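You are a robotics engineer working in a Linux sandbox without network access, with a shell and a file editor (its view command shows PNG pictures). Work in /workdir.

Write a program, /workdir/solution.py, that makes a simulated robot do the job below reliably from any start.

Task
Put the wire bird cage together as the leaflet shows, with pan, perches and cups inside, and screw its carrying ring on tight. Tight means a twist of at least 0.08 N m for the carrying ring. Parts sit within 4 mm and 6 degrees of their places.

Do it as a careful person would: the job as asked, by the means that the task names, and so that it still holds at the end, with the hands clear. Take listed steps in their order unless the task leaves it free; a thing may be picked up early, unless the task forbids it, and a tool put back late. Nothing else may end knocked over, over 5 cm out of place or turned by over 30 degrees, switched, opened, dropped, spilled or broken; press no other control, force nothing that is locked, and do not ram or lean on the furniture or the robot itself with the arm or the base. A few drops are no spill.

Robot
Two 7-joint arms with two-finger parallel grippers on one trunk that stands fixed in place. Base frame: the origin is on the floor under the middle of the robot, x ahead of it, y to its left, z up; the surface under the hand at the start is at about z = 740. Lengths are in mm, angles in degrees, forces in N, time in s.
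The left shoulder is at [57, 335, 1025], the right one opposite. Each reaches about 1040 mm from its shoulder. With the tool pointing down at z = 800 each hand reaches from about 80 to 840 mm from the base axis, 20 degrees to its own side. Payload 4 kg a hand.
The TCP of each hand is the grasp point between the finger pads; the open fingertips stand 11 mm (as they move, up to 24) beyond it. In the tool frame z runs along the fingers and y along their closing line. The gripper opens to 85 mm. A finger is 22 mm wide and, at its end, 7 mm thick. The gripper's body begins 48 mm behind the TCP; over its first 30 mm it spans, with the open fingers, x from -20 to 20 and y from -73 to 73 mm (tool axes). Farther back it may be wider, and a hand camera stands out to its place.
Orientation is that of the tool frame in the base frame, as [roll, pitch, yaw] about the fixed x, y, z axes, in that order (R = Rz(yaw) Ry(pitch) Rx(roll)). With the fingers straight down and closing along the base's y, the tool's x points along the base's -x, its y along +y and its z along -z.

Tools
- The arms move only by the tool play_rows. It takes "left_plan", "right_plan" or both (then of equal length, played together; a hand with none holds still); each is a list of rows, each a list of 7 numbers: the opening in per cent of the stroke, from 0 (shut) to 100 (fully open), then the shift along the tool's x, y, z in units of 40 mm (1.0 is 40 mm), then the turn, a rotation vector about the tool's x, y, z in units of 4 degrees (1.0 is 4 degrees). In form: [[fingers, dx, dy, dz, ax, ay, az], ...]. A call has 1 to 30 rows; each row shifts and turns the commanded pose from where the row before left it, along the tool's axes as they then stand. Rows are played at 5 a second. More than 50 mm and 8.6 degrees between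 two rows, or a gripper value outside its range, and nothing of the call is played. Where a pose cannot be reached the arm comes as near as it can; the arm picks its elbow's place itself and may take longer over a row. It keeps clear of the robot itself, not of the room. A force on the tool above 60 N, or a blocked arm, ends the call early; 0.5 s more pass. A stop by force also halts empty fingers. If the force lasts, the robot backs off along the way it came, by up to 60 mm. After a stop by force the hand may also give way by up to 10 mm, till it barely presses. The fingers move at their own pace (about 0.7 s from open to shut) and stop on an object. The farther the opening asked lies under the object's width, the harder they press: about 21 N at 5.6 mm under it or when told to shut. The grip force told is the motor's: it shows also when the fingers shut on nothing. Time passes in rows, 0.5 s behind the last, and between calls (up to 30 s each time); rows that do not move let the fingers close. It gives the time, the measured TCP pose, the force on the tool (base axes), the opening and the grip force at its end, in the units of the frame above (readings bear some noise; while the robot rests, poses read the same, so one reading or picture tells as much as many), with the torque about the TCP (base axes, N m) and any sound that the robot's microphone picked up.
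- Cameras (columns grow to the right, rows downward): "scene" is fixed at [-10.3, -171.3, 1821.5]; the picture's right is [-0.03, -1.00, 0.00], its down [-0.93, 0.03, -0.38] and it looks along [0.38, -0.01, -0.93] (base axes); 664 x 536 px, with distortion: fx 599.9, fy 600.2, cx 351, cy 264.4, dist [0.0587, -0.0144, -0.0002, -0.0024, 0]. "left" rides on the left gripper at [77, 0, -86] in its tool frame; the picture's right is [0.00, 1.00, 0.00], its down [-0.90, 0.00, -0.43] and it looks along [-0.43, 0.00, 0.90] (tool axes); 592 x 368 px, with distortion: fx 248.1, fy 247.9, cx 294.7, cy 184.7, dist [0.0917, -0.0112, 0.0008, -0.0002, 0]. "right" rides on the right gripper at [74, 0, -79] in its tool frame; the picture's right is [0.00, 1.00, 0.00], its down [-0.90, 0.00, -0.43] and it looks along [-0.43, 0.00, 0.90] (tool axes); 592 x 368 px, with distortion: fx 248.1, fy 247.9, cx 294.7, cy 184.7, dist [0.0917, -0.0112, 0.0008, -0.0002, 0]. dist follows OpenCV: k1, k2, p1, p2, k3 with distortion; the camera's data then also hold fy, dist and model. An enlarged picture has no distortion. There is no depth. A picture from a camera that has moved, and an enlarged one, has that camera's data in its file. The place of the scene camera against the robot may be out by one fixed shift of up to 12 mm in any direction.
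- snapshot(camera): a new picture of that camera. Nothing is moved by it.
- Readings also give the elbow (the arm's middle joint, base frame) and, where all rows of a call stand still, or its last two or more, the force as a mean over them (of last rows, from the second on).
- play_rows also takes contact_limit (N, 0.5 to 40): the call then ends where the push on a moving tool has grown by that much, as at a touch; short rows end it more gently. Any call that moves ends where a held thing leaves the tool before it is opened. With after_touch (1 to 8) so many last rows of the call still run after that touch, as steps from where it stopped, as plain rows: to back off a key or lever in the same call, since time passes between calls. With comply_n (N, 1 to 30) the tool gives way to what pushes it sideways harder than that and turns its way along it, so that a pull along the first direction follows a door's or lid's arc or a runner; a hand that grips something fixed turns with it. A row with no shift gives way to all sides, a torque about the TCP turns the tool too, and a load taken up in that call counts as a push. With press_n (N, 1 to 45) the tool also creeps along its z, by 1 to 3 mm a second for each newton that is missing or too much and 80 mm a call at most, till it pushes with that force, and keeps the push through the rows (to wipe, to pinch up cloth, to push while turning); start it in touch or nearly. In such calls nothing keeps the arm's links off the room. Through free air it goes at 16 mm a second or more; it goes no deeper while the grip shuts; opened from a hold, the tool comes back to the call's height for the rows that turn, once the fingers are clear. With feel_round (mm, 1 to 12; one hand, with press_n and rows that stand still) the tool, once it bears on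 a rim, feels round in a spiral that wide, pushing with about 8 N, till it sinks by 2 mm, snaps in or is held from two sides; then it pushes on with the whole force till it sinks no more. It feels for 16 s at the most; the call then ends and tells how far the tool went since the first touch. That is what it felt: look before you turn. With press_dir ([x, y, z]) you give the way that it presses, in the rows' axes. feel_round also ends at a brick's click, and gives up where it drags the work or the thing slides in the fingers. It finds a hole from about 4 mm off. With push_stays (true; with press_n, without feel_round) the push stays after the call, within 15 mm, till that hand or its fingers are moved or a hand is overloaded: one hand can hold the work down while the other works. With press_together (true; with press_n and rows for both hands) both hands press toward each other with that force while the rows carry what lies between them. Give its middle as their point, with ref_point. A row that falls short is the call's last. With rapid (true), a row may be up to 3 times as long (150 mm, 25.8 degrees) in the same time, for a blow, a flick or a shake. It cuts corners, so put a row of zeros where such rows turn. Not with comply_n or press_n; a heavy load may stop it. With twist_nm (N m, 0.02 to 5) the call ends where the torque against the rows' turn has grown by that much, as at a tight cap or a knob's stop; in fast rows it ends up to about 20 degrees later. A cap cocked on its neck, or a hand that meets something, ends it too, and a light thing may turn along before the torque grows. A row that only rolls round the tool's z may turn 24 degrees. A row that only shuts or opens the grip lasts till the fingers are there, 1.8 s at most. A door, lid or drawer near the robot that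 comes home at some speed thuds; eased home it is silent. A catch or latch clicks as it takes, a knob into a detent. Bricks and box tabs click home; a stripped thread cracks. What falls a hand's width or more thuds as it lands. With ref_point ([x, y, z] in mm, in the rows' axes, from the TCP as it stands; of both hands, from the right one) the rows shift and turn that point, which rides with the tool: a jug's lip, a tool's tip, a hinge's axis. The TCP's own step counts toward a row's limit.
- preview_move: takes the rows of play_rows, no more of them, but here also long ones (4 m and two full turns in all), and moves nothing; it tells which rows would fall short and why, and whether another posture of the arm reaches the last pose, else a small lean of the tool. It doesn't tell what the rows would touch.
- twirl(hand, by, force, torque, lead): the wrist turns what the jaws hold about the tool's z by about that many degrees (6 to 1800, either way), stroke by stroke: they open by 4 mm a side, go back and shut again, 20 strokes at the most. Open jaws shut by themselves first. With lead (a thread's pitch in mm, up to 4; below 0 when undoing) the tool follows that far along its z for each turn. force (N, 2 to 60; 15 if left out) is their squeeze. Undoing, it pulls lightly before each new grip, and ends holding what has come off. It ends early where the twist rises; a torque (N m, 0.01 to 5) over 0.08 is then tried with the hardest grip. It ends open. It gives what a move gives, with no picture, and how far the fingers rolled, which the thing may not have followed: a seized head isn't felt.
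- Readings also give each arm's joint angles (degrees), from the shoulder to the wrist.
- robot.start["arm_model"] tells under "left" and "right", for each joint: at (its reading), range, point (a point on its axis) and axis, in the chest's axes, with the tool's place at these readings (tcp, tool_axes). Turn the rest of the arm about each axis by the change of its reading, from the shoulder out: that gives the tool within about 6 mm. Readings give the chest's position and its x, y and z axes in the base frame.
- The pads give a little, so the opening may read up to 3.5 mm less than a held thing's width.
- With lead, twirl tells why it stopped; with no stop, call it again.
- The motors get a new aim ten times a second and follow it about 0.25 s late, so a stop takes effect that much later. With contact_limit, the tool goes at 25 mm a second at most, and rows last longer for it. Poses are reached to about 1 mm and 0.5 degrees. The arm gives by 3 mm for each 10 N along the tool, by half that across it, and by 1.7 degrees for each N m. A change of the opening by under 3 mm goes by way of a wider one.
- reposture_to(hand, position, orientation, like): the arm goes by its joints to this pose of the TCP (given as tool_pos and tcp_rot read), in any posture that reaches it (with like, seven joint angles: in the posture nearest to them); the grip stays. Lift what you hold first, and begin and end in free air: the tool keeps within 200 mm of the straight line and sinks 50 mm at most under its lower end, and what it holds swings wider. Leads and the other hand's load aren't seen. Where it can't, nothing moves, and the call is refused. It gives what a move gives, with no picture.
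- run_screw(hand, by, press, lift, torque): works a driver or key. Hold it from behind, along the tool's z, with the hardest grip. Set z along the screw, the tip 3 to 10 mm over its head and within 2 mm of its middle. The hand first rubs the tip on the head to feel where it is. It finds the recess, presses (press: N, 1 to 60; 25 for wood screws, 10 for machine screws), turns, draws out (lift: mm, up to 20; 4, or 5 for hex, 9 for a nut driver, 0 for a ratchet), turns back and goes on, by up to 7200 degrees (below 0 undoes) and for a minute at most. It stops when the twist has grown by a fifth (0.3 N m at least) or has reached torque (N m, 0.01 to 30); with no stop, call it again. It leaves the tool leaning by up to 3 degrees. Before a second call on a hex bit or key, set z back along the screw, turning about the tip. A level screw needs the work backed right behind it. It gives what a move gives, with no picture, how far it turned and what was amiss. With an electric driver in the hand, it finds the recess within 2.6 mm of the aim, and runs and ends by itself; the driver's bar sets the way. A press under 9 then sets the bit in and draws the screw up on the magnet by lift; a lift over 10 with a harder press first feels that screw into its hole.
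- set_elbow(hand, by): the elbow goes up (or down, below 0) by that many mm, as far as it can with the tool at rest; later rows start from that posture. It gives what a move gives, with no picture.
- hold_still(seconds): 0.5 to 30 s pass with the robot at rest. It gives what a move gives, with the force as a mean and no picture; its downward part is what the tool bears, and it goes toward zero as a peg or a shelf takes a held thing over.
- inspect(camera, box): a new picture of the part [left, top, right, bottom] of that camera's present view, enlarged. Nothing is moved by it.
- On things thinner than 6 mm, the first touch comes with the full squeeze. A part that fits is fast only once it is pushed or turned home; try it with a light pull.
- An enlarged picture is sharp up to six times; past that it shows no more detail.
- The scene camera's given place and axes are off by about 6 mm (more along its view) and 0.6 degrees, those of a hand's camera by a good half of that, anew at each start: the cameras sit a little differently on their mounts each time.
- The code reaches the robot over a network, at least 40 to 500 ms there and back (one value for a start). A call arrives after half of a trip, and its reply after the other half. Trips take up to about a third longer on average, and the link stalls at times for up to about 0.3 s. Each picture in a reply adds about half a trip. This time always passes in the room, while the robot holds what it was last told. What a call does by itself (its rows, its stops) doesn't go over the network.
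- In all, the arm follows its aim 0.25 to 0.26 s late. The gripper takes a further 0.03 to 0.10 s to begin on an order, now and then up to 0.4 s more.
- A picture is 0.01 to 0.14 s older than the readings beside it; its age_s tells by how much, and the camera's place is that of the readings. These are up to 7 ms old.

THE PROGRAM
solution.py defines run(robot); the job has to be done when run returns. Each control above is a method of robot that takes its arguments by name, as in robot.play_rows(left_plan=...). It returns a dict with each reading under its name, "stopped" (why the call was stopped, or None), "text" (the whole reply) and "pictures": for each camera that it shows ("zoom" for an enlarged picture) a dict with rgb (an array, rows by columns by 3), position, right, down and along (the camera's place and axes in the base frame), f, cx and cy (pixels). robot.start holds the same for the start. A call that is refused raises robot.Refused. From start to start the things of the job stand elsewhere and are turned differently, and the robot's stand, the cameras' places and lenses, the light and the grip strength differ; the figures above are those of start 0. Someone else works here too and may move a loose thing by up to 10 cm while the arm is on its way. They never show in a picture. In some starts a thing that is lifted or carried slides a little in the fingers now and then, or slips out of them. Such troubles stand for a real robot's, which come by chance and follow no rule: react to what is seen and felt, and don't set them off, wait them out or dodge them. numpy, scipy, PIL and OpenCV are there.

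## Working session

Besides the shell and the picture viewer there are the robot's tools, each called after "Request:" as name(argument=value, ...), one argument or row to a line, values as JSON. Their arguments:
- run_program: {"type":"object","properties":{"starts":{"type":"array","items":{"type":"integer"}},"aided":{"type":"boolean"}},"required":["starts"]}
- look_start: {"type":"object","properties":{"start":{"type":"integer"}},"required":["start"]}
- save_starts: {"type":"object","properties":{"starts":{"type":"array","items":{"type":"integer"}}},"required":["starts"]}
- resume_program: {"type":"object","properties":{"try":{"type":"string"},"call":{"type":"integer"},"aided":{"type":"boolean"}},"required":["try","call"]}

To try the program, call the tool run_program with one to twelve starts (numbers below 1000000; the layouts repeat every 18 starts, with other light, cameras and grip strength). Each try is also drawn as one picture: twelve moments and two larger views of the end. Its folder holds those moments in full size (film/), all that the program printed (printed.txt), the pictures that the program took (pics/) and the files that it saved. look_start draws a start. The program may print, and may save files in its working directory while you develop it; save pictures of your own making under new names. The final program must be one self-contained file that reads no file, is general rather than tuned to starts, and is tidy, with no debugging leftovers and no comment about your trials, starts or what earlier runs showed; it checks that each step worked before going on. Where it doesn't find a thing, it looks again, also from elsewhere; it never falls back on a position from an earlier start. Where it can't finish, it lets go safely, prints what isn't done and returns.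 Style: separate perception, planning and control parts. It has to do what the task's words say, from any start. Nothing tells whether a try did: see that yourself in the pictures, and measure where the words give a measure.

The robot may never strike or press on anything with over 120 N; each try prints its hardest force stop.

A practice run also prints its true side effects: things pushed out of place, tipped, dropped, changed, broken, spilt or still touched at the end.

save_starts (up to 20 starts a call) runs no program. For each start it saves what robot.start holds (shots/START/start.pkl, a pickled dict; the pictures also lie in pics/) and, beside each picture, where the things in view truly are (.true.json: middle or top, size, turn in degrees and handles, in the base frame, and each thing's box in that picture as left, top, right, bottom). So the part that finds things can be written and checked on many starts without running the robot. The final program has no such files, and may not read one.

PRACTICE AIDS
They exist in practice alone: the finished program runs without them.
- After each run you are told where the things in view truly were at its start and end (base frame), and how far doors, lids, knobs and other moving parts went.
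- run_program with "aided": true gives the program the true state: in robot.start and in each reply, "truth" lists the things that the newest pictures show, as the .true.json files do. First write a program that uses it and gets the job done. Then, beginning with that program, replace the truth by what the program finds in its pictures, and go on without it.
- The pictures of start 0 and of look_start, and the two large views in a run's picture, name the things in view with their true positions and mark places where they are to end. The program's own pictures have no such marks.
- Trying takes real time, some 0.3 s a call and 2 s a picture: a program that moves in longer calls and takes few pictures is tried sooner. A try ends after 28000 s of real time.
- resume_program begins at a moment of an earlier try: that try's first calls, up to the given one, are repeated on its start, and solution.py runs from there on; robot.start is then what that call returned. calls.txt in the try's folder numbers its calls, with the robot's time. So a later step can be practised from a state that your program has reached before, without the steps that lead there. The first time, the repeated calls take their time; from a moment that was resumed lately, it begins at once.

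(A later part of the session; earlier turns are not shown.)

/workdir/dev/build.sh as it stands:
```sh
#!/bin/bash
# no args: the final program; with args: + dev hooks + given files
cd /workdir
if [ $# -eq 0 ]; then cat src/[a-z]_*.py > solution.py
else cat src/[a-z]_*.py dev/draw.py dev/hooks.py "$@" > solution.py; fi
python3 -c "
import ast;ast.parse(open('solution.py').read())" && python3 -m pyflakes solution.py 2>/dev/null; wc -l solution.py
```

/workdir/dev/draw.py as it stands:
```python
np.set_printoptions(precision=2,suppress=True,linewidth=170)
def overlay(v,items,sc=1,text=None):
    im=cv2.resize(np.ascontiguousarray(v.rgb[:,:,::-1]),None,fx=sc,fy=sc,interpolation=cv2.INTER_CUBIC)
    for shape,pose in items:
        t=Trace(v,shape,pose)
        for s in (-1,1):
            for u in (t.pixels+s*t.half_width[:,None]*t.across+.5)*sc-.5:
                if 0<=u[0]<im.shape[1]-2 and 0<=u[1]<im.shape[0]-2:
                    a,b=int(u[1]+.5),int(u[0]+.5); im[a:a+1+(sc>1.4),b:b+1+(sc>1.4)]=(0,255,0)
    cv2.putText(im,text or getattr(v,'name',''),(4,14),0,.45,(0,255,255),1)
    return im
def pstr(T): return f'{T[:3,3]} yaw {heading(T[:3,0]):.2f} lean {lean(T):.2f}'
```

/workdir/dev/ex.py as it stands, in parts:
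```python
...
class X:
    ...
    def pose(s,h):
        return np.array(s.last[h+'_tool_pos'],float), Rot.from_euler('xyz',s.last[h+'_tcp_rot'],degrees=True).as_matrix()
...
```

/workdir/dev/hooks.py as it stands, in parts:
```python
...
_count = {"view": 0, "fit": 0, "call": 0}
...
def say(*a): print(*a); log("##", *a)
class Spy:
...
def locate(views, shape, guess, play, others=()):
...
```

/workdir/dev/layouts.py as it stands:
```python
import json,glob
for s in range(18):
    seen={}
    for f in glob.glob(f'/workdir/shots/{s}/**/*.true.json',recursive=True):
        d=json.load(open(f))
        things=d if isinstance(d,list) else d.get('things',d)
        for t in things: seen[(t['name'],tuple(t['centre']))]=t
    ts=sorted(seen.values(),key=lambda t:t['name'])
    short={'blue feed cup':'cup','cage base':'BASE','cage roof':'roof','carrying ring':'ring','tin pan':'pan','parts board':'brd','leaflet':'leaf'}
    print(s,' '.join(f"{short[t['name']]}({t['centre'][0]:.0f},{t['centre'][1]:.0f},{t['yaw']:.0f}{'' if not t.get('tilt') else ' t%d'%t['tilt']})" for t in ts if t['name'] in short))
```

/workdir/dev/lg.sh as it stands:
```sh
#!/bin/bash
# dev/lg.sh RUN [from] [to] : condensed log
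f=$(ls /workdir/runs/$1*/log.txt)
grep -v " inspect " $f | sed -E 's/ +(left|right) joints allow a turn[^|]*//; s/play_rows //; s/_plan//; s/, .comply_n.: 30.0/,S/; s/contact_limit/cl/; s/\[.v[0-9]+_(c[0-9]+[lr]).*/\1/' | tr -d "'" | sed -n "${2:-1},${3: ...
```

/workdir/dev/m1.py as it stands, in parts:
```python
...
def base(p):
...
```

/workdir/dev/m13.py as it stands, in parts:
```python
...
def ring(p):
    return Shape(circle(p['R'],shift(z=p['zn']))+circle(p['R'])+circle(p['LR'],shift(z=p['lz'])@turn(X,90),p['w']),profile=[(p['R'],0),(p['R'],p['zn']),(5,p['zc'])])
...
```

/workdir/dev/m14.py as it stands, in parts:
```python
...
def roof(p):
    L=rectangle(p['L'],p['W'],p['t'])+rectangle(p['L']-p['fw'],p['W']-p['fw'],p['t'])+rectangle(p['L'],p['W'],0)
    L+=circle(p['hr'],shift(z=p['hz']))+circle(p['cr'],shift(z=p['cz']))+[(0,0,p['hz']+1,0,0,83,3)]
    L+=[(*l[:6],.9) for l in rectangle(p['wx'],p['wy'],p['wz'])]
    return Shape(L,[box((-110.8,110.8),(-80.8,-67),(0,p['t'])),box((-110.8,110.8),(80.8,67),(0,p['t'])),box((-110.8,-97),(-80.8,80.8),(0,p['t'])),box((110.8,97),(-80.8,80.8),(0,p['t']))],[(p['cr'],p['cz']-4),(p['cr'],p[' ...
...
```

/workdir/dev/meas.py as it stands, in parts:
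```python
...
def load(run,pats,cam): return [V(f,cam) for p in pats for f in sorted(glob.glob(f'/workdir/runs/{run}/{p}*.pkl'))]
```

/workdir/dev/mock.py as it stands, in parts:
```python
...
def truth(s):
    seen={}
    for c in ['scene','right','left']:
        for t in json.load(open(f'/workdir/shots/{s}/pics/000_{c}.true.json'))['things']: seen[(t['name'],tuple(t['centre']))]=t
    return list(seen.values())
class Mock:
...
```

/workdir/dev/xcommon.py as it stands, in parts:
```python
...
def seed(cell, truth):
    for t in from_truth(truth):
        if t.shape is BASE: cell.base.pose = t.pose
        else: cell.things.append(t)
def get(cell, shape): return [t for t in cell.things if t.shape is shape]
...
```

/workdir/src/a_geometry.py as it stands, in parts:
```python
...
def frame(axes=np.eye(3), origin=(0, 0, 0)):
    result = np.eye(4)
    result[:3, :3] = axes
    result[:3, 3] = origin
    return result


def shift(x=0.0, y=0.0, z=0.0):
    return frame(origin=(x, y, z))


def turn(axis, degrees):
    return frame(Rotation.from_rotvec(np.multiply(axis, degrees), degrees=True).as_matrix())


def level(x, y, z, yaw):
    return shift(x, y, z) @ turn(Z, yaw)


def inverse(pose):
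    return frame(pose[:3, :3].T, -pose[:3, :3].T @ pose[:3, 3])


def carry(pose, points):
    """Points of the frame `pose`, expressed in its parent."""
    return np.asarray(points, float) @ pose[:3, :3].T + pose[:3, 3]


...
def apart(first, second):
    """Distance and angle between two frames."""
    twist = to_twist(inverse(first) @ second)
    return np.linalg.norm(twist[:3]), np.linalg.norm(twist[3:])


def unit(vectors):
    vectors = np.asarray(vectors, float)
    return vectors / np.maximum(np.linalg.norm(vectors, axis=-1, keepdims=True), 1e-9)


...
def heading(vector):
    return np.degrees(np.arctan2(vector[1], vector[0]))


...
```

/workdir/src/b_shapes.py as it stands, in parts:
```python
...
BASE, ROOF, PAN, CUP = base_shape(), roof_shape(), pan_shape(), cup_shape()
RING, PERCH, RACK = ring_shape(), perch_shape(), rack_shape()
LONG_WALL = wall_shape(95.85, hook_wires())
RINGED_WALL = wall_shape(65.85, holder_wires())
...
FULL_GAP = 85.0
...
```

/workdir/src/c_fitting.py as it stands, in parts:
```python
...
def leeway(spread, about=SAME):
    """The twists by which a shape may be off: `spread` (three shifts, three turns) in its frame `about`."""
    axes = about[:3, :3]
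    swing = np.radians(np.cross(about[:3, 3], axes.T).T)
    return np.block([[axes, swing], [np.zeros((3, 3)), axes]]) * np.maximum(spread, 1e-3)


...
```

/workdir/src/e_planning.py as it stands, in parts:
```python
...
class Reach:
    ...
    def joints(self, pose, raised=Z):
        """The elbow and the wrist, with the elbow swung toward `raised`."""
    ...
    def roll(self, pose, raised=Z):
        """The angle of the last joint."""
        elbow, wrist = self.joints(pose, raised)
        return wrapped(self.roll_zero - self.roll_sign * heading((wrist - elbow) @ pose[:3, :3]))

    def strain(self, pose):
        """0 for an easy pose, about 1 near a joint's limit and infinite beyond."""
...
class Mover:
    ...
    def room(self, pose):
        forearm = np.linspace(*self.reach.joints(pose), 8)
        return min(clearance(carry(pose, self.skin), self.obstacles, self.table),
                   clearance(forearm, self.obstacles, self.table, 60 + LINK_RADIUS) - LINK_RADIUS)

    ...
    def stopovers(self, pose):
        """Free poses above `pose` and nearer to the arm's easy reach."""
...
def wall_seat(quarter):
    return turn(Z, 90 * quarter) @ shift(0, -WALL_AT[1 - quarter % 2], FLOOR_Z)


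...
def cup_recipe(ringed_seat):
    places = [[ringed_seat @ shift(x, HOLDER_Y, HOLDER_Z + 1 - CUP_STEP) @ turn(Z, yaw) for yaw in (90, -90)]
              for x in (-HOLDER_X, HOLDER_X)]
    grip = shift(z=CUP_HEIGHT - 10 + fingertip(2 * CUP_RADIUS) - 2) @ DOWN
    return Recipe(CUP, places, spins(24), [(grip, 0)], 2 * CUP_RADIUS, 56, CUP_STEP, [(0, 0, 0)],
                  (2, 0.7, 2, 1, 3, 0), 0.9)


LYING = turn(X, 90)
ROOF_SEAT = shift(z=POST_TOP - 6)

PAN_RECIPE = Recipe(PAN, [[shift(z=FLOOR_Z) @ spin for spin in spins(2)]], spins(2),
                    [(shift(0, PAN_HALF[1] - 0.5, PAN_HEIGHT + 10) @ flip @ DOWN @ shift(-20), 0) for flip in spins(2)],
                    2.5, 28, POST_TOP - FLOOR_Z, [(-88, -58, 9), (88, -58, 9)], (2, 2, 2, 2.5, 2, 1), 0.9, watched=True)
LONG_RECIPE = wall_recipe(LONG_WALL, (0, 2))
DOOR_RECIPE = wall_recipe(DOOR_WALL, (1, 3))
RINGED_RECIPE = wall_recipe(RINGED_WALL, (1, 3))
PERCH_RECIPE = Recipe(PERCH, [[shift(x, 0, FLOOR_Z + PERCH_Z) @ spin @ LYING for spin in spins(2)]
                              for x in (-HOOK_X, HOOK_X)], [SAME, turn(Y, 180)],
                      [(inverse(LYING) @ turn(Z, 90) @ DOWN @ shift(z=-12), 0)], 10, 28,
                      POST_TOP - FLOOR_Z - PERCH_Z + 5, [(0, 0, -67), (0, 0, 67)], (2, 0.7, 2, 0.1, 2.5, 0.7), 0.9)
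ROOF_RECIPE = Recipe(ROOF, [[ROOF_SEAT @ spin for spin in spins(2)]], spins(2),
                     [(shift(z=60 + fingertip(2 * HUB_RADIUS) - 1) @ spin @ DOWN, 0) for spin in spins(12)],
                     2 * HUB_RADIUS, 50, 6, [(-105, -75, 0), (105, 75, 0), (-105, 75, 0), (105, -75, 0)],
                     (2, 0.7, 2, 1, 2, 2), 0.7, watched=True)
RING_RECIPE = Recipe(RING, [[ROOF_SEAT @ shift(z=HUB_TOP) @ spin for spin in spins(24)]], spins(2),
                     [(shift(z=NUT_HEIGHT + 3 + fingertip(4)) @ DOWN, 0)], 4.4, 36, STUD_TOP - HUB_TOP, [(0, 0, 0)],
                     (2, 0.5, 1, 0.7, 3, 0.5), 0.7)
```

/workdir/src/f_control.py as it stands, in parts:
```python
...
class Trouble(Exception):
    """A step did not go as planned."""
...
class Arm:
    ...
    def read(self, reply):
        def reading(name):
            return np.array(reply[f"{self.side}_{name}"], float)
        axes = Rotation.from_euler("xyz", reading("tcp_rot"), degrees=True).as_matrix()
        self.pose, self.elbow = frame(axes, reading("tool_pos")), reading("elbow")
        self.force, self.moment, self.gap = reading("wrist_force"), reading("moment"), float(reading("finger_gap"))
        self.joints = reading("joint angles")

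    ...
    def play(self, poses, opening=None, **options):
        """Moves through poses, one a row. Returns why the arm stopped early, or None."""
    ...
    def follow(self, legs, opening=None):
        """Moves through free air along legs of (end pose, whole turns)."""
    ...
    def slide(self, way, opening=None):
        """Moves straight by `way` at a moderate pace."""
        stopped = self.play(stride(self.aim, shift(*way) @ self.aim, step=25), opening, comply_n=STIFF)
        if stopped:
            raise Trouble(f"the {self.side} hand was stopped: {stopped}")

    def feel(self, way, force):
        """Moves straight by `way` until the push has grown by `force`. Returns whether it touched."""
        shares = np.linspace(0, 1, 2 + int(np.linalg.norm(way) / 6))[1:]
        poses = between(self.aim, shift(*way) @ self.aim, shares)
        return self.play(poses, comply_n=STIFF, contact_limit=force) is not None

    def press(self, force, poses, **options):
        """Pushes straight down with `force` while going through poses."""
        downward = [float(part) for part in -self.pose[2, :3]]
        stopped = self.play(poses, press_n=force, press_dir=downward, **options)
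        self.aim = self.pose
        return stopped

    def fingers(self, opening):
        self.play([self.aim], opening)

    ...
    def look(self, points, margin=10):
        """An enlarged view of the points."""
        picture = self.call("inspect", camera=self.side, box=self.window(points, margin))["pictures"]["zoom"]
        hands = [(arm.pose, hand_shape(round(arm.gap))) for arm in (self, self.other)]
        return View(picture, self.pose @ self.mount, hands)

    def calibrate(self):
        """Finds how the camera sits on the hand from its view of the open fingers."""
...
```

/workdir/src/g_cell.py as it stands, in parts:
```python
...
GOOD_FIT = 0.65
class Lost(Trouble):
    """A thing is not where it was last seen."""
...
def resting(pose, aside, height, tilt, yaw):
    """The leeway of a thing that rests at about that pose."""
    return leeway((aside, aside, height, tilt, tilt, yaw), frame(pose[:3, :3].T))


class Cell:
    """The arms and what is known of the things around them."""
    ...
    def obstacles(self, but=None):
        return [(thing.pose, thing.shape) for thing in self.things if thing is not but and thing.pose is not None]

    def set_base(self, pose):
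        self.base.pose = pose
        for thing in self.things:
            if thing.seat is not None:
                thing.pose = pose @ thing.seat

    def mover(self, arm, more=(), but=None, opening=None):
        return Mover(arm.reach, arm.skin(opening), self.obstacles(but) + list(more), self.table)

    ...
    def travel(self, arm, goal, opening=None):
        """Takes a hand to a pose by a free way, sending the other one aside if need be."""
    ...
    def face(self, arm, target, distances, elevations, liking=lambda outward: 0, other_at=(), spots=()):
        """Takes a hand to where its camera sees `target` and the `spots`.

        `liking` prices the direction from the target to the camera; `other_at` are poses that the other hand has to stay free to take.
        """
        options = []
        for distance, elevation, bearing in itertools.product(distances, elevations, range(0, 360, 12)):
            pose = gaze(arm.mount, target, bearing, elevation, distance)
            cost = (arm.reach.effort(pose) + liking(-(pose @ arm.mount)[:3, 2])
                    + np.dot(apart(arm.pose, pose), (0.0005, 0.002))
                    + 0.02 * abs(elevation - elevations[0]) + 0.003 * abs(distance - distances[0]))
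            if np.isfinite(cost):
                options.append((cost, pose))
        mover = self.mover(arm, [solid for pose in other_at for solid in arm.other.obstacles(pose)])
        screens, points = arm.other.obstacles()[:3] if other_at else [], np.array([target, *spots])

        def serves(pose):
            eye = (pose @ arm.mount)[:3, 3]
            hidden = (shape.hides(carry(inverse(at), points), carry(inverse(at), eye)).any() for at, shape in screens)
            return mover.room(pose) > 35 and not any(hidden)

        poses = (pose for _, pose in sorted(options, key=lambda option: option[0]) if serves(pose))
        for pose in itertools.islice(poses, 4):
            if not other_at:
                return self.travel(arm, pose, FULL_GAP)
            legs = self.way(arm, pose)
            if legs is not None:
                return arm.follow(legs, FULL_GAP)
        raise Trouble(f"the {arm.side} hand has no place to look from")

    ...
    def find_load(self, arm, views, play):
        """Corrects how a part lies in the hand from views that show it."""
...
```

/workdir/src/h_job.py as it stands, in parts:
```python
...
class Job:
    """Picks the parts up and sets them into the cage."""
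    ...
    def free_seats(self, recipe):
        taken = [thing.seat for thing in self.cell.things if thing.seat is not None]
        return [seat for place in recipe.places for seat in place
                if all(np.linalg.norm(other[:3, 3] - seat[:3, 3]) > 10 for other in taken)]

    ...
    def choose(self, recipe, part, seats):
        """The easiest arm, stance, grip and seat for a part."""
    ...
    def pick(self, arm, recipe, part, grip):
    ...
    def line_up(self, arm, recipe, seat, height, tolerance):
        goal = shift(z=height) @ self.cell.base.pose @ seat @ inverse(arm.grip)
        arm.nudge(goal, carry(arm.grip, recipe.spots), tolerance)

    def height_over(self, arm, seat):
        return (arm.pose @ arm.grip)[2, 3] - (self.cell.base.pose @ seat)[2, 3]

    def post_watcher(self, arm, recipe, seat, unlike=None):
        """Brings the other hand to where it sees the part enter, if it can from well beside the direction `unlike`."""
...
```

```bash
cd /workdir; sed -i 's/ROOF_SEAT = shift(z=POST_TOP - 6)/ROOF_SEAT = shift(z=POST_TOP - 8)/; s/2 \* HUB_RADIUS, 50, 6, \[(-105, -75, 0), (105, 75, 0), (-105, 75, 0), (105, -75, 0)\],/2 * HUB_RADIUS, 50, 8, [(-105, -75, 0), (105, 75, 0), (-105, 75, 0), (105, -75, 0)],/' src/e_planning.py
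cat >> src/h_job.py <<'PYEOF'

    def find_roof(self, arm, roof, more=()):
        """Corrects the cage's pose from the view of its roof."""
        views = [arm.look(carry(roof.pose, ROOF.corners)), *more]
        held = [] if arm.load is None else [(arm.pose @ arm.grip, arm.load)]
        fit = locate(views, ROOF, roof.pose, resting(roof.pose, 2, 1.5, 0.3, 0.7), held)
        if fit.quality < GOOD_FIT:
            raise Lost(self.cell.base)
        self.cell.set_base(fit.pose @ inverse(roof.seat))

    def screw_on(self, ring, roof):
        cell, recipe = self.cell, RING_RECIPE
        arm, stance, grip, seat = self.choose(recipe, ring, recipe.places[0])
        ring.pose = ring.pose @ stance
        self.pick(arm, recipe, ring, grip)
        seat = min(recipe.places[0], key=lambda seat: max(
            abs(arm.reach.roll(cell.base.pose @ seat @ turn(Z, -angle) @ grip)) for angle in (0, 60, 120, 180)))
        cell.travel(arm, shift(z=30) @ cell.base.pose @ seat @ inverse(arm.grip))
        view = arm.look(carry(arm.pose @ arm.grip, RING.corners), 25)
        cell.find_load(arm, [view], leeway(recipe.slack, inverse(arm.grip)))
        self.find_roof(arm, roof, [view])
        self.line_up(arm, recipe, seat, 15, recipe.play)
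        arm.feel(-Z * 14, 3)
        arm.press(5, [arm.aim] * 4)

        def turned(angles):
            return [arm.aim @ arm.grip @ turn(Z, -angle) @ inverse(arm.grip) for angle in angles]

        for stroke in range(20):
            stopped = arm.press(5, turned(range(15, 181, 15)), twist_nm=0.15)
            say("stroke", stroke, round(self.height_over(arm, seat), 2), arm.force, arm.moment, arm.gap, (stopped or "")[:60])
            if stopped:
                break
            arm.fingers(50)
            arm.play(turned(range(-20, -181, -20)))
            arm.fingers(0)
        for _ in range(6):
            if arm.moment[2] > 0.2:
                break
            arm.press(5, turned((1, 2, 2, 2)))
            say("more", round(self.height_over(arm, seat), 2), heading(arm.pose[:3, 0]), arm.force, arm.moment)
        arm.fingers(40)
        arm.load = None
        arm.slide(Z * 70)
PYEOF
cat > dev/x3.py <<'PYEOF'
def run(robot):
    robot = Spy(robot)
    cell = Cell(robot); seed(cell, robot.start["truth"]); say("cal", [a.calibrate() for a in cell.arms])
    job = Job(cell)
    def loose(shape): return [t for t in get(cell, shape) if t.seat is None and t.pose is not None]
    for recipe in (PAN_RECIPE, LONG_RECIPE, DOOR_RECIPE, RINGED_RECIPE, PERCH_RECIPE, "cup", ROOF_RECIPE):
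        if recipe == "cup": recipe = cup_recipe(get(cell, RINGED_WALL)[0].seat)
        for part in sorted(loose(recipe.shape), key=lambda t: -t.pose[0, 3]):
            try:
                job.fit(recipe, part); say("done", part.name, _count["call"], robot.last["time_s"])
            except Trouble as e:
                say("TROUBLE", part.name, e)
                if any(a.load is not None for a in cell.arms) or cell.base.pose is None: return
    job.screw_on(get(cell, RING)[0], get(cell, ROOF)[0]); say("end", robot.last["time_s"])
PYEOF
dev/build.sh dev/xcommon.py dev/x3.py; python3 dev/layouts.py; grep -n "stroke\|more" runs/018*/printed.txt | tail -8
```

```text
1414 solution.py
0 cup(301,-643,-180 t66) cup(285,-187,-51) BASE(468,-182,-94) roof(534,-520,-175) leaf(738,-155,-87) brd(431,126,-98) brd(425,-470,-90) pan(327,-435,-90)
1 cup(342,-618,-104) cup(365,-529,-165) BASE(532,-153,-174) roof(550,-395,-90) ring(651,-609,167) leaf(795,-148,-89) brd(467,186,-95) brd(475,-420,-90) pan(377,-385,-90)
2 cup(292,-159,20) cup(391,-616,124) BASE(449,-84,-91) roof(575,-454,76 t3) ring(306,-546,23) leaf(764,-27,-90) brd(445,257,-88) pan(342,-364,-85)
3 cup(298,-640,13) cup(380,-673,34) BASE(395,-168,-164) roof(567,-619,61 t3) ring(226,-453,-89) leaf(754,-180,-95) brd(430,139,-89) brd(447,-509,-93) pan(351,-469,-93)
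4 cup(289,-601,91 t65) cup(601,-697,-79) BASE(543,-194,-175) roof(632,-503,169) ring(388,-723,158) leaf(817,-132,-91) brd(472,102,-99) brd(475,-470,-90) pan(330,-371,91)
5 cup(518,-616,-161) cup(699,-592,70) BASE(579,-27,179) roof(592,-376,-86) ring(545,-548,-105) leaf(823,-43,-87) brd(520,241,-87) brd(519,-406,-86) pan(419,-378,-86)
6 cup(528,-719,165) cup(339,-567,-153) BASE(349,-173,-105) roof(500,-445,-90) ring(374,-673,14) leaf(774,-126,-78) brd(418,123,-91) brd(425,-470,-90) pan(327,-435,-90)
7 cup(380,-574,-91) cup(442,-687,127) BASE(380,-169,-163) roof(524,-440,-90) ring(436,-647,28 t79) leaf(769,-205,-89) brd(439,129,-95) pan(351,-429,-90)
8 cup(245,-566,-23 t66) cup(387,-648,55 t66) BASE(463,-165,169) roof(518,-460,-93) ring(436,-706,39) leaf(770,-184,-95) brd(423,125,-82) brd(442,-481,-93) pan(346,-440,-93)
9 cup(282,-580,-123 t64) cup(348,-680,152) BASE(540,-184,83) roof(552,-459,-91) ring(535,-624,-177) brd(487,117,-95) brd(476,-483,-91) pan(379,-446,-91)
10 cup(535,-667,1) cup(296,-601,61) BASE(383,-172,101) roof(500,-445,-90) ring(348,-691,-48) leaf(762,-196,-100) brd(431,142,-86) brd(425,-470,-90) pan(327,-435,-90)
11 cup(659,-605,-141) cup(446,-642,-160) BASE(481,-165,32) roof(612,-457,-84) ring(384,-700,-171 t106) brd(527,131,-90) pan(439,-465,-84)
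12 cup(372,-513,-8) cup(603,-657,-29) BASE(404,-102,-170) roof(564,-368,-94) ring(503,-654,-136) leaf(824,-85,-98) brd(469,179,-93) brd(488,-387,-94) pan(392,-346,-94)
13 cup(417,-637,153 t65) cup(656,-675,-173) BASE(376,-190,-179) roof(488,-447,-94) ring(293,-521,76) leaf(759,-191,-91) brd(443,118,-92) brd(411,-467,-94) pan(294,-394,86)
14 cup(314,-699,-143) cup(570,-735,10) BASE(369,-164,-23) roof(496,-436,-87) ring(559,-637,-159) leaf(757,-166,-87) brd(433,121,-91) brd(422,-465,-87) pan(322,-435,-87)
15 cup(326,-619,80) cup(292,-112,82) BASE(443,-68,-84) roof(570,-447,153 t4) ring(504,-612,-123) leaf(728,-42,-96) brd(424,238,-91) brd(425,-370,-90) pan(298,-383,-80)
16 cup(264,-584,-107 t64) cup(316,-656,84) BASE(461,-170,-90) roof(519,-426,-89) ring(494,-698,-4) leaf(745,-138,-88) brd(429,133,-95) brd(445,-453,-89) pan(328,-378,-177)
17 cup(623,-664,-63) cup(404,-249,29) BASE(568,-165,-88) roof(600,-445,-90) ring(432,-649,-37) leaf(873,-120,-87) brd(518,123,-88) brd(525,-470,-90) pan(427,-435,-90)
17:stroke 9 0.69 [-0.7  0.2  4. ] [0.05 0.02 0.03] 3.9 
18:stroke 10 0.29 [-0.1  0.7  4.9] [-0.01  0.1   0.01] 4.0 
19:stroke 11 -0.21 [-0.6 -1.7  5. ] [-0.02  0.08  0.13] 3.7 
20:stroke 12 -0.71 [-1.  -0.9  0.5] [-0.06  0.05 -0.01] 4.1 stopped in row 2 (right hand): the torque grew by the amount asked; the commanded pose is 
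21:more -0.71 124.59999999999998 [ 0.4 -0.8  4.5] [0.03 0.05 0.39] None
22:more -0.71 121.0 [-0.1 -0.8  3.4] [-0.05  0.02  0.73] None
23:more -0.61 117.20000000000002 [-0.5  0.4  4.7] [-0.02  0.03  0.75] None
24:more -0.71 113.1 [-1.3 -0.6  3.8] [ 0.02 -0.01  0.67] None
```

Request:
run_program(
  starts=[1],
  aided=true,
)

```text
start 1: the program ran to its end; ended at 140 s after 68 calls; force stops 0; side effects: cage long is still touched; picture: runs/019_start1/film.png
truly, at the start (base frame, mm): cage base middle [532.0, -153.0, 818.0], turned -174.0 degrees; tin pan middle [377.0, -385.0, 758.0], turned -90.0 degrees; cage roof middle [550.0, -395.0, 791.0], turned -90.0 degrees; long cage wall middle [604.0, 208.0, 819.0], turned -95.0 degrees; long cage wall middle [534.0, 215.0, 819.0], turned -95.0 degrees; ringed cage wall middle [456.0, 222.0, 817.0], turned -95.0 degrees; cage door wall middle [361.0, 231.0, 819.0], turned -95.0 degrees; wooden perch middle [381.0, 121.0, 764.0], turned -95.0 degrees; blue feed cup middle [342.0, -618.0, 756.0], turned -104.0 degrees; wooden perch middle [377.0, 79.0, 764.0], turned -95.0 degrees; blue feed cup middle [365.0, -529.0, 765.0], turned -165.0 degrees; carrying ring middle [651.0, -609.0, 765.0], turned 167.0 degrees; parts board middle [467.0, 186.0, 755.0], turned -95.0 degrees; leaflet middle [795.0, -148.0, 873.0], turned -89.0 degrees; parts board middle [475.0, -420.0, 744.0], turned -90.0 degrees
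truly, at the end (base frame, mm): cage base middle [532.0, -153.0, 818.0], turned -174.0 degrees; tin pan middle [532.0, -153.0, 763.0], turned 7.0 degrees; cage roof middle [550.0, -395.0, 791.0], turned -90.0 degrees; long cage wall middle [525.0, -88.0, 824.0], turned -174.0 degrees; long cage wall middle [538.0, -220.0, 974.0], turned 7.0 degrees; ringed cage wall middle [456.0, 222.0, 817.0], turned -95.0 degrees; cage door wall middle [361.0, 231.0, 819.0], turned -95.0 degrees; wooden perch middle [381.0, 121.0, 764.0], turned -95.0 degrees; blue feed cup middle [342.0, -618.0, 756.0], turned -104.0 degrees; wooden perch middle [377.0, 79.0, 764.0], turned -95.0 degrees; blue feed cup middle [365.0, -529.0, 765.0], turned -165.0 degrees; parts board middle [475.0, -420.0, 744.0], turned -90.0 degrees; leaflet middle [795.0, -148.0, 873.0], turned -89.0 degrees
cal [np.True_, np.True_]
landed [ 0.25  1.19  0.72 -0.09  0.21  0.02] [-1.8 -0.3  2.8]
check tin pan 0.91 [-1.15  1.04  1.54 -0.15 -0.28  0.17]
done tin pan 29 62.6
landed [-0.34 -0.4  -0.18  0.03  0.1  -0.1 ] [-0.6  0.1  4.2]
check long cage wall 0.88 [-0.58  0.41  1.25 -0.23 -0.05 -0.12]
done long cage wall 55 113.8
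TROUBLE long cage wall the right hand has no place to look from
```

```bash
cd /workdir; W=230 dev/lg.sh 019 | tail -32
```

```text
  fit 10 LONG_WALL q=0.79 n=600 [521.06 -83.72 920.4 ] yaw -173.88 lean 0.39 moved [ 0.12  0.43  0.21  0.04 -0.23 -0.27] c40r
  fit 11 BASE q=0.85 n=600 [ 530.93 -153.95  741.41] yaw -173.62 lean 0.08 moved [-0.83  2.16  0.74  0.12  0.03 -0.11] c40r
41 96.5 {left: 2,S}  l [517.0, -83.5, 1046.5] [179.5, -29.7, 6.5] F[-0.5, 0.1, -0.7] M[0.01, 0.0, -0.01] gap 2.9 J[-93, -63, -77, 70, -60, 81, -15]
44 100.0 {right: 9}  r [573.3, -229.1, 1047.6] [179.9, 29.7, -71.6] F[-0.5, 0.4, -0.7] M[0.03, 0.01, 0.0] gap 85.2 J[1, 37, 12, 62, -34, 96, -62]
  fit 12 LONG_WALL q=0.87 n=1774 [523.05 -83.58 903.77] yaw -174.00 lean 0.22 moved [-0.37 -0.81 -0.73 -0.19  0.22 -0.12] c42r
  fit 13 BASE q=0.85 n=1662 [ 531.35 -153.4   741.34] yaw -173.70 lean 0.10 moved [-0.48 -0.5  -0.07  0.02  0.17 -0.08] c42r
47 102.9 {left: 1,S}  l [518.9, -84.1, 1047.3] [179.6, -29.7, 6.5] F[-0.1, 0.6, -0.3] M[-0.03, 0.05, -0.01] gap 2.9 J[-94, -63, -77, 69, -60, 82, -15]
48 104.0 {left: 1,S}  l [517.8, -84.6, 1046.9] [180.0, -29.7, 6.7] F[0.0, -0.6, -1.7] M[-0.02, 0.02, -0.04] gap 2.9 J[-94, -63, -77, 69, -60, 82, -16]
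49 105.4 {left: 4,S, cl: 3}  l [517.7, -84.4, 1028.4] [179.8, -29.7, 6.6] F[0.2, 0.3, -0.6] M[0.01, -0.01, -0.03] gap 2.9 J[-93, -64, -78, 72, -60, 80, -15]
50 107.5 {left: 7,S}  l [517.7, -83.8, 919.9] [179.8, -29.7, 6.6] F[0.8, 0.1, -1.1] M[-0.02, -0.03, -0.01] gap 2.9 J[-91, -72, -84, 82, -67, 69, -12]
51 108.9 {left: 4,S, cl: 6}  l [518.2, -84.1, 900.5] [179.8, -29.7, 6.7] F[-0.7, 0.0, -0.6] M[-0.03, 0.05, 0.0] gap 2.9 J[-91, -74, -85, 83, -68, 68, -12]
52 110.7 {left: 6, press_n: 4, press_dir: [-0.4954586684324073, -0.0030320898251815255, 0.8686262224377509]}  l [518.2, -83.8, 898.0] [179.7, -29.8, 6.6] F[-0.6, 0.1, 4.2] M[0.01, -0.12, -0.01] gap 2.9 J[-91, -74, -85, 84, -69, 67
## landed [-0.34 -0.4  -0.18  0.03  0.1  -0.1 ] [-0.6  0.1  4.2]
53 112.2 {left: 1}  l [518.2, -83.7, 898.0] [179.8, -29.8, 6.6] F[0.7, -0.2, 0.4] M[0.01, -0.01, 0.02] gap 22.5 J[-91, -74, -85, 84, -69, 67, -12]
54 113.8 {left: 5,S}  l [518.4, -83.4, 957.4] [179.8, -29.8, 6.6] F[-0.2, -0.8, 0.8] M[0.0, -0.01, 0.01] gap 22.5 J[-91, -69, -82, 79, -64, 72, -13]
  fit 14 BASE q=0.85 n=600 [ 531.61 -153.79  741.58] yaw -173.55 lean 0.05 moved [-0.21  0.41  0.25  0.02 -0.05  0.15] c55r
  fit 15 LONG_WALL q=0.89 n=600 [524.35 -84.58 756.82] yaw -173.67 lean 0.22 moved [-0.58  0.41  1.25 -0.23 -0.05 -0.12] c55r
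## check long cage wall 0.88 [-0.58  0.41  1.25 -0.23 -0.05 -0.12]
## done long cage wall 55 113.8
56 118.7 {left: 16}  l [589.7, 215.6, 946.6] [174.2, -44.6, -90.8] F[0.1, 0.0, -1.0] M[0.01, 0.0, 0.04] gap 85.3 J[-170, -52, -134, 73, -67, 103, 132]
  fit 16 LONG_WALL q=0.75 n=600 [524.74 216.32 750.14] yaw -95.34 lean 4.42 moved [-0.5  -0.87  0.65 -0.42 -0.24 -0.36] c57l
58 120.8 {left: 5,S}  l [536.2, 221.8, 916.8] [173.8, -45.3, -90.8] F[0.3, -0.2, -0.4] M[0.03, -0.01, 0.0] gap 27.7 J[-168, -50, -132, 87, -65, 100, 143]
59 122.5 {left: 5,S, cl: 4}  l [536.5, 222.9, 889.5] [173.6, -45.3, -90.7] F[0.1, -0.4, 0.2] M[-0.01, 0.01, 0.03] gap 27.7 J[-169, -53, -133, 88, -66, 99, 146]
60 123.7 {left: 1}  l [536.5, 222.9, 889.5] [173.7, -45.3, -90.8] F[-0.8, 0.3, 1.4] M[-0.02, -0.01, -0.01] gap 2.9 J[-169, -53, -133, 88, -66, 99, 146]
61 125.3 {left: 5,S}  l [536.3, 222.8, 934.4] [173.7, -45.2, -90.7] F[1.0, -0.8, -0.8] M[-0.01, 0.01, 0.01] gap 2.9 J[-168, -49, -131, 86, -65, 102, 142]
62 128.2 {right: 10}  r [400.5, -469.8, 1090.8] [-180.0, 0.0, -71.6] F[0.0, 0.2, 0.0] M[0.01, 0.02, 0.03] gap 85.2 J[-4, 8, 22, 90, -3, 82, -46]
63 135.3 {left: 23}  l [532.0, -222.7, 1059.3] [179.9, -45.0, 6.6] F[0.5, -0.2, -1.3] M[0.0, -0.01, -0.01] gap 2.9 J[-96, -73, -68, 44, -64, 83, -39]
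64 138.3 {right: 10}  r [450.4, -377.6, 1066.4] [-179.9, 29.4, -119.5] F[0.8, 0.1, -0.4] M[-0.01, 0.0, 0.0] gap 85.2 J[-8, 9, 26, 101, -34, 76, -76]
  fit 17 LONG_WALL q=0.82 n=600 [ 545.95 -221.63  917.87] yaw 6.24 lean 2.71 moved [ 7.69  0.04 -2.04  0.04 -2.93 -0.14] c65r
  fit 18 BASE q=0.83 n=600 [ 530.73 -154.35  741.45] yaw -173.52 lean 0.01 moved [ 0.94  0.46 -0.13 -0.02 -0.05  0.03] c65r
66 140.0 {left: 2,S}  l [531.0, -225.0, 1047.2] [179.8, -42.5, 7.0] F[-0.3, 0.5, -1.0] M[-0.01, 0.07, 0.02] gap 2.9 J[-97, -73, -69, 42, -65, 84, -40]
## TROUBLE long cage wall the right hand has no place to look from
```

View /workdir/runs/019_start1/film.png

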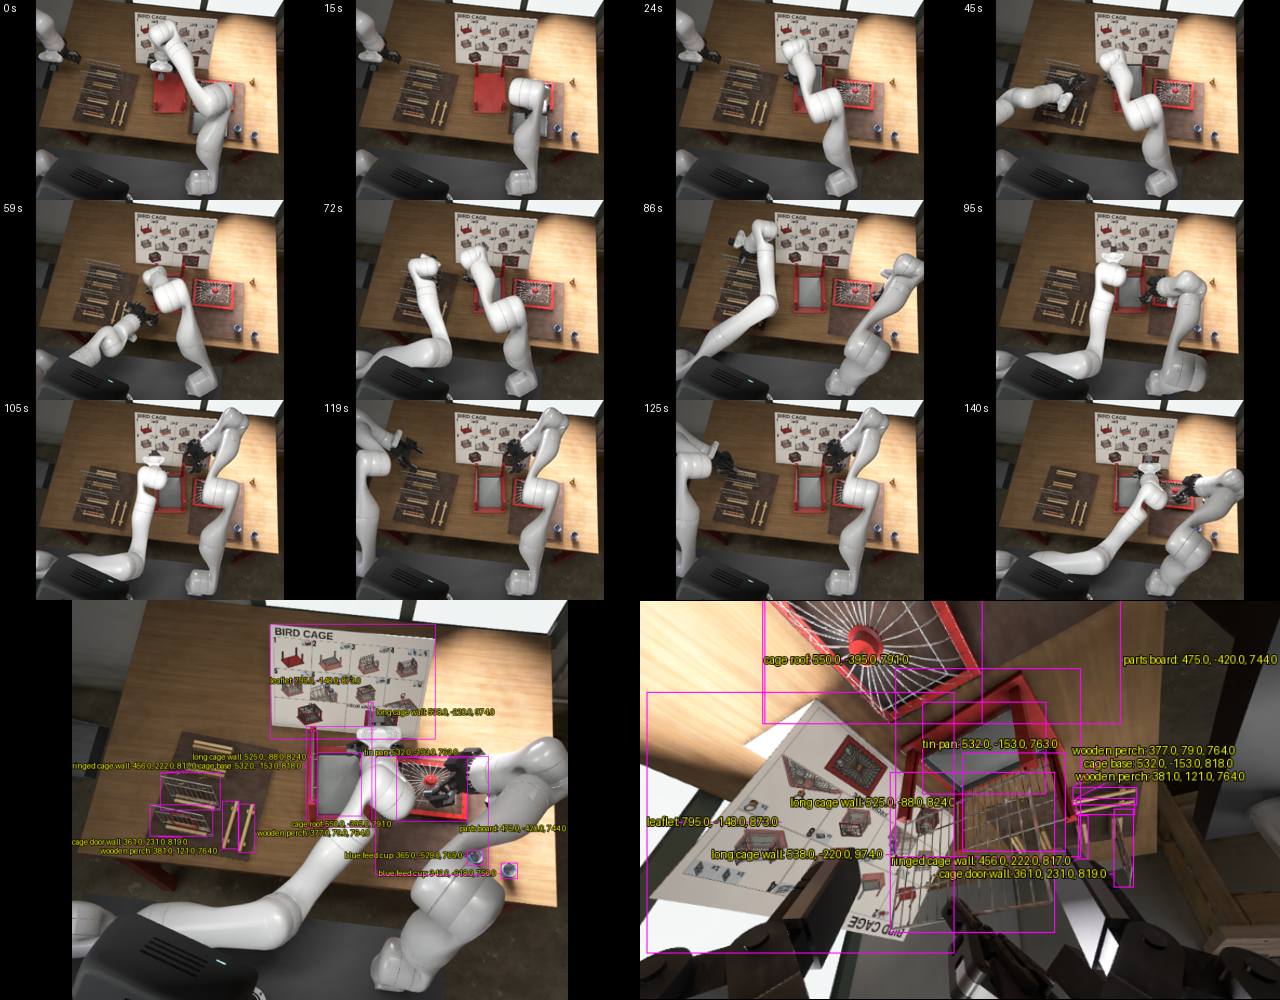

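```bash
cd /workdir/dev; cat > t4.py <<'PYEOF'
import mock; from mock import *
import lib; lib.locate=locate; lib.say=lib.log=log
r=Mock(1); cell=Cell(r); seed(cell,truth(1)); job=Job(cell)
L,R=cell.arms
def P(p,rpy): return frame(Rotation.from_euler('xyz',rpy,degrees=True).as_matrix(),p)
cell.set_base(level(530.73,-154.35,741.45,-173.52))
pan=get(cell,PAN)[0]; pan.seat=PAN_RECIPE.places[0][0]
w=sorted(get(cell,LONG_WALL),key=lambda t:-t.pose[0,3]); w[0].seat=wall_seat(0); w[1].pose=None; cell.set_base(cell.base.pose)
L.pose=L.aim=P([531.0,-225.0,1047.2],[179.8,-42.5,7.0]); R.pose=R.aim=P([450.4,-377.6,1066.4],[-179.9,29.4,-119.5])
L.elbow=L.reach.joints(L.pose)[0]; R.elbow=R.reach.joints(R.pose)[0]
seat=wall_seat(2); L.load=LONG_WALL; L.gap=3; L.grip=inverse(L.pose)@shift(z=149)@cell.base.pose@seat
print('room now',cell.mover(R,L.obstacles()).room(R.pose))
ow=cell.way
def way(arm,goal):
    legs=ow(arm,goal); print('way',goal[:3,3],cell.mover(R,L.obstacles()).room(goal),None if legs is None else len(legs)); return legs
cell.way=way; R.follow=lambda *a:print('follow')
job.post_watcher(L,LONG_RECIPE,seat,unlike=-(R.pose@R.mount)[:3,2])
PYEOF
python3 t4.py
```

```text
room now 60.0
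way [ 579.36 -351.4  1066.73] 50.27548743289658 1
follow
```

```bash
cd /workdir; ls runs/019_start1; tail -5 runs/019_start1/calls.txt | cut -c1-300; python3 -c "
import pickle;s=pickle.load(open('shots/1/start.pkl','rb'));print(s['arm_model']['left']);print(s['chest position'],s['chest axes'],s['left_elbow'],s['left_joint angles'])"
```

```text
calls.txt
film
film.png
fits
log.txt
pics
printed.txt
solution.py
views
64 138.3 s play_rows
65 138.4 s inspect
66 140.0 s play_rows
67 140.1 s inspect
68 140.3 s inspect
{'at': [-34.35, 31.75, -60.93, 80.85, 27.6, 83.25, 154.01], 'range': [[-175.0, 175.0], [-126.0, 126.0], [-175.0, 175.0], [2.0, 145.0], [-175.0, 175.0], [-117.0, 117.0], [-175.0, 175.0]], 'point': [[60.0, 330.0, -128.4], [57.0, 334.4, 0.0], [144.8, 402.2, 178.9], [234.0, 459.4, 360.7], [417.9, 363.5, 339.2], [512.4, 317.3, 326.8], [512.4, 317.1, 159.3]], 'axis': [[0.0, 0.0, -1.0], [-0.5642, 0.8256, 0.0], [0.4345, 0.2969, 0.8503], [0.3394, 0.8205, -0.46], [0.8927, -0.435, -0.1173], [0.4381, 0.8989, 0.0001], [0.0002, 0.0001, -1.0]], 'slides': [False, False, False, False, False, False, False], 'tcp': [512.4, 317.1, 17.3], 'tool_axes': [[-1.0, -0.0001, -0.0002], [-0.0001, 1.0, 0.0001], [0.0002, 0.0001, -1.0]]}
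[-0.0, -0.1, 1024.8] [[1.0, 0.0, 0.0], [0.0, 1.0, 0.0], [0.0, 0.0, 1.0]] [235.8, 462.0, 1387.6] [-34.3, 31.8, -60.9, 80.9, 27.6, 83.3, 154.0]
```

```bash
cd /workdir/dev; cat >> lib.py <<'PYEOF'
def fk_points(start,side,J):
    m=start['arm_model'][side]; T=frame(np.array(start['chest axes']).T,start['chest position']); pts=[]
    for a,j,p,ax in zip(m['at'],J,m['point'],m['axis']):
        pts.append(carry(T,p)); T=T@shift(*p)@turn(unit(ax),j-a)@shift(*-np.array(p))
    return pts+[carry(T,m['tcp'])]
PYEOF
sed -i 's/^L.elbow=L.reach.*/L.elbow=fk_points(r.start,"left",[-97,-73,-69,42,-65,84,-40])[3]; R.elbow=fk_points(r.start,"right",[-8,9,26,101,-34,76,-76])[3]; print(L.elbow,L.reach.joints(L.pose),R.elbow)/' t4.py; python3 t4.py
```

```text
[  99.82  -72.33 1142.13] (array([ 192.95,   36.36, 1289.01]), array([ 323.33, -249.41, 1275.39])) [ 127.1  -345.61 1439.91]
room now 60.0
way [ 420.39  -91.6  1066.4 ] 60.0 None
way [ 436.83 -109.86 1049.19] 46.57590862238233 None
way [ 450.48  -69.9  1066.4 ] 59.42968929148101 None
way [ 434.64 -107.43 1086.8 ] 39.93009640171155 NoneTraceback (most recent call last):
  File "/workdir/dev/t4.py", line 17, in <module>
    job.post_watcher(L,LONG_RECIPE,seat,unlike=-(R.pose@R.mount)[:3,2])
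    ~~~~~~~~~~~~~~~~^^^^^^^^^^^^^^^^^^^^^^^^^^^^^^^^^^^^^^^^^^^^^^^^^^^
  File "/workdir/src/h_job.py", line 112, in post_watcher
    self.cell.face(arm.other, entry[:3, 3], (350, 320, 390, 430), elevations, liking,
    ~~~~~~~~~~~~~~^^^^^^^^^^^^^^^^^^^^^^^^^^^^^^^^^^^^^^^^^^^^^^^^^^^^^^^^^^^^^^^^^^^
                   [arm.pose, place @ inverse(arm.grip)], carry(entry, recipe.spots))
                   ^^^^^^^^^^^^^^^^^^^^^^^^^^^^^^^^^^^^^^^^^^^^^^^^^^^^^^^^^^^^^^^^^^
  File "/workdir/src/g_cell.py", line 104, in face
    raise Trouble(f"the {arm.side} hand has no place to look from")
lib.Trouble: the right hand has no place to look from
```

```bash
cd /workdir; python3 - <<'PYEOF'
p='src/g_cell.py'; s=open(p).read()
a=s.index("        poses = (pose for _, pose in sorted(options")
b=s.index("        raise Trouble(f\"the {arm.side} hand has no place to look from\")")
s=s[:a]+'''        tried = []
        for _, pose in sorted(options, key=lambda option: option[0]):
            if len(tried) < 8 and all(apart(pose, other)[0] > 100 for other in tried) and serves(pose):
                if not other_at:
                    return self.travel(arm, pose, FULL_GAP)
                legs = self.way(arm, pose)
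                if legs is not None:
                    return arm.follow(legs, FULL_GAP)
                tried.append(pose)
'''+s[b:]
open(p,'w').write(s)
PYEOF
cd dev; time python3 t4.py; cat > t5.py <<'PYEOF'
import mock; from mock import *
import lib; lib.locate=locate; lib.say=lib.log=log
n=int(sys.argv[1]); r=Mock(n); cell=Cell(r); seed(cell,truth(n)); job=Job(cell)
for rec in (PAN_RECIPE,LONG_RECIPE,DOOR_RECIPE,RINGED_RECIPE):
    for t in get(cell,rec.shape): t.seat=job.free_seats(rec)[0]
cell.set_base(cell.base.pose)
ow=cell.way
def way(arm,goal):
    t0=time.time(); legs=ow(arm,goal); m=cell.mover(arm,arm.other.obstacles())
    print(arm.side,'way',arm.pose[:3,3].round(),goal[:3,3].round(),'room',round(m.room(arm.pose)),round(m.room(goal)),'strain',round(arm.reach.strain(arm.pose),2),round(arm.reach.strain(goal),2),'roll',round(arm.reach.roll(arm.pose)),round(arm.reach.roll(goal)),None if legs is None else len(legs),len(m.stopovers(arm.pose)),len(m.stopovers(goal)),round(time.time()-t0,1)); return legs
cell.way=way; r.width=10
for part in sorted(get(cell,PERCH),key=lambda t:-t.pose[0,3]): job.fit(PERCH_RECIPE,part)
PYEOF
for n in 5 6 8 14; do python3 t5.py $n 2>&1 | grep -v "^  "; done
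```

```text
[  99.82  -72.33 1142.13] (array([ 192.95,   36.36, 1289.01]), array([ 323.33, -249.41, 1275.39])) [ 127.1  -345.61 1439.91]
room now 60.0
way [ 420.39  -91.6  1066.4 ] 60.0 None
way [ 579.36 -351.4  1066.73] 50.27548743289658 1
follow
right way [ 524. -144. 1003.] [446. 122. 836.] room 60 11 strain 0.0 0.0 roll 159 134 None 13 17 3.0
left way [ 545.  449. 1014.] [ 400.  470. 1090.] room 60 60 strain 0.0 0.0 roll -166 -157 1 8 3 0.1
right way [ 524. -144. 1003.] [446. 122. 836.] room 60 11 strain 0.0 0.0 roll 159 134 None 13 17 3.0
Traceback (most recent call last):
lib.Trouble: there is no free way for the right hand
left way [ 434.  151. 1058.] [ 400.  470. 1090.] room 60 60 strain 0.0 0.0 roll 155 -157 1 3 3 0.2
right way [ 503. -206. 1001.] [336.  53. 836.] room 60 32 strain 0.0 0.0 roll 165 126 2 19 15 0.8
right way [336.  53. 821.] [ 359. -134.  935.] room 38 24 strain 0.0 0.0 roll 126 132 2 15 16 0.9
right way [ 359. -134.  996.] [335.  10. 836.] room 60 6 strain 0.0 0.0 roll 132 -51 2 14 14 1.3
right way [335.  10. 821.] [ 339. -212.  935.] room 6 24 strain 0.0 0.0 roll -51 -38 None 13 21 2.7
left way [ 400.  470. 1090.] [ 400.  470. 1090.] room 60 60 strain 0.0 0.0 roll -157 -157 1 3 3 0.1
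right way [335.  10. 821.] [ 339. -212.  935.] room 6 24 strain 0.0 0.0 roll -51 -38 None 13 21 2.6
Traceback (most recent call last):
lib.Trouble: there is no free way for the right hand
right way [ 514. -175.  994.] [358.   0. 836.] room 60 -3 strain 0.0 0.0 roll 162 -39 2 14 10 2.0
right way [358.   0. 821.] [ 502. -173.  935.] room 6 24 strain 0.0 0.0 roll -39 -120 None 11 22 3.1
left way [ 435.  150. 1094.] [ 400.  470. 1090.] room 33 60 strain 0.0 0.0 roll 155 -157 1 3 3 0.2
right way [358.   0. 821.] [ 502. -173.  935.] room 6 24 strain 0.0 0.0 roll -39 -120 None 13 22 3.3
Traceback (most recent call last):
lib.Trouble: there is no free way for the right hand
right way [ 512. -180.  999.] [352.  51. 836.] room 60 41 strain 0.0 0.0 roll 162 127 2 14 15 0.9
right way [352.  51. 821.] [ 406. -180.  935.] room 38 24 strain 0.0 0.0 roll 127 44 2 15 22 1.1
right way [ 406. -180.  996.] [351.   8. 836.] room 60 15 strain 0.0 0.0 roll 44 -50 2 19 14 0.7
right way [351.   8. 821.] [ 332. -148.  935.] room 15 24 strain 0.0 0.0 roll -50 34 None 13 22 3.1
left way [ 511.  184. 1008.] [ 400.  470. 1090.] room 60 60 strain 0.0 0.0 roll 163 -157 1 19 3 0.3
right way [351.   8. 821.] [ 332. -148.  935.] room 15 24 strain 0.0 0.0 roll -50 34 None 13 22 2.8
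Traceback (most recent call last):
lib.Trouble: there is no free way for the right hand
real	0m3.606s
user	0m3.513s
sys	0m0.281s
```

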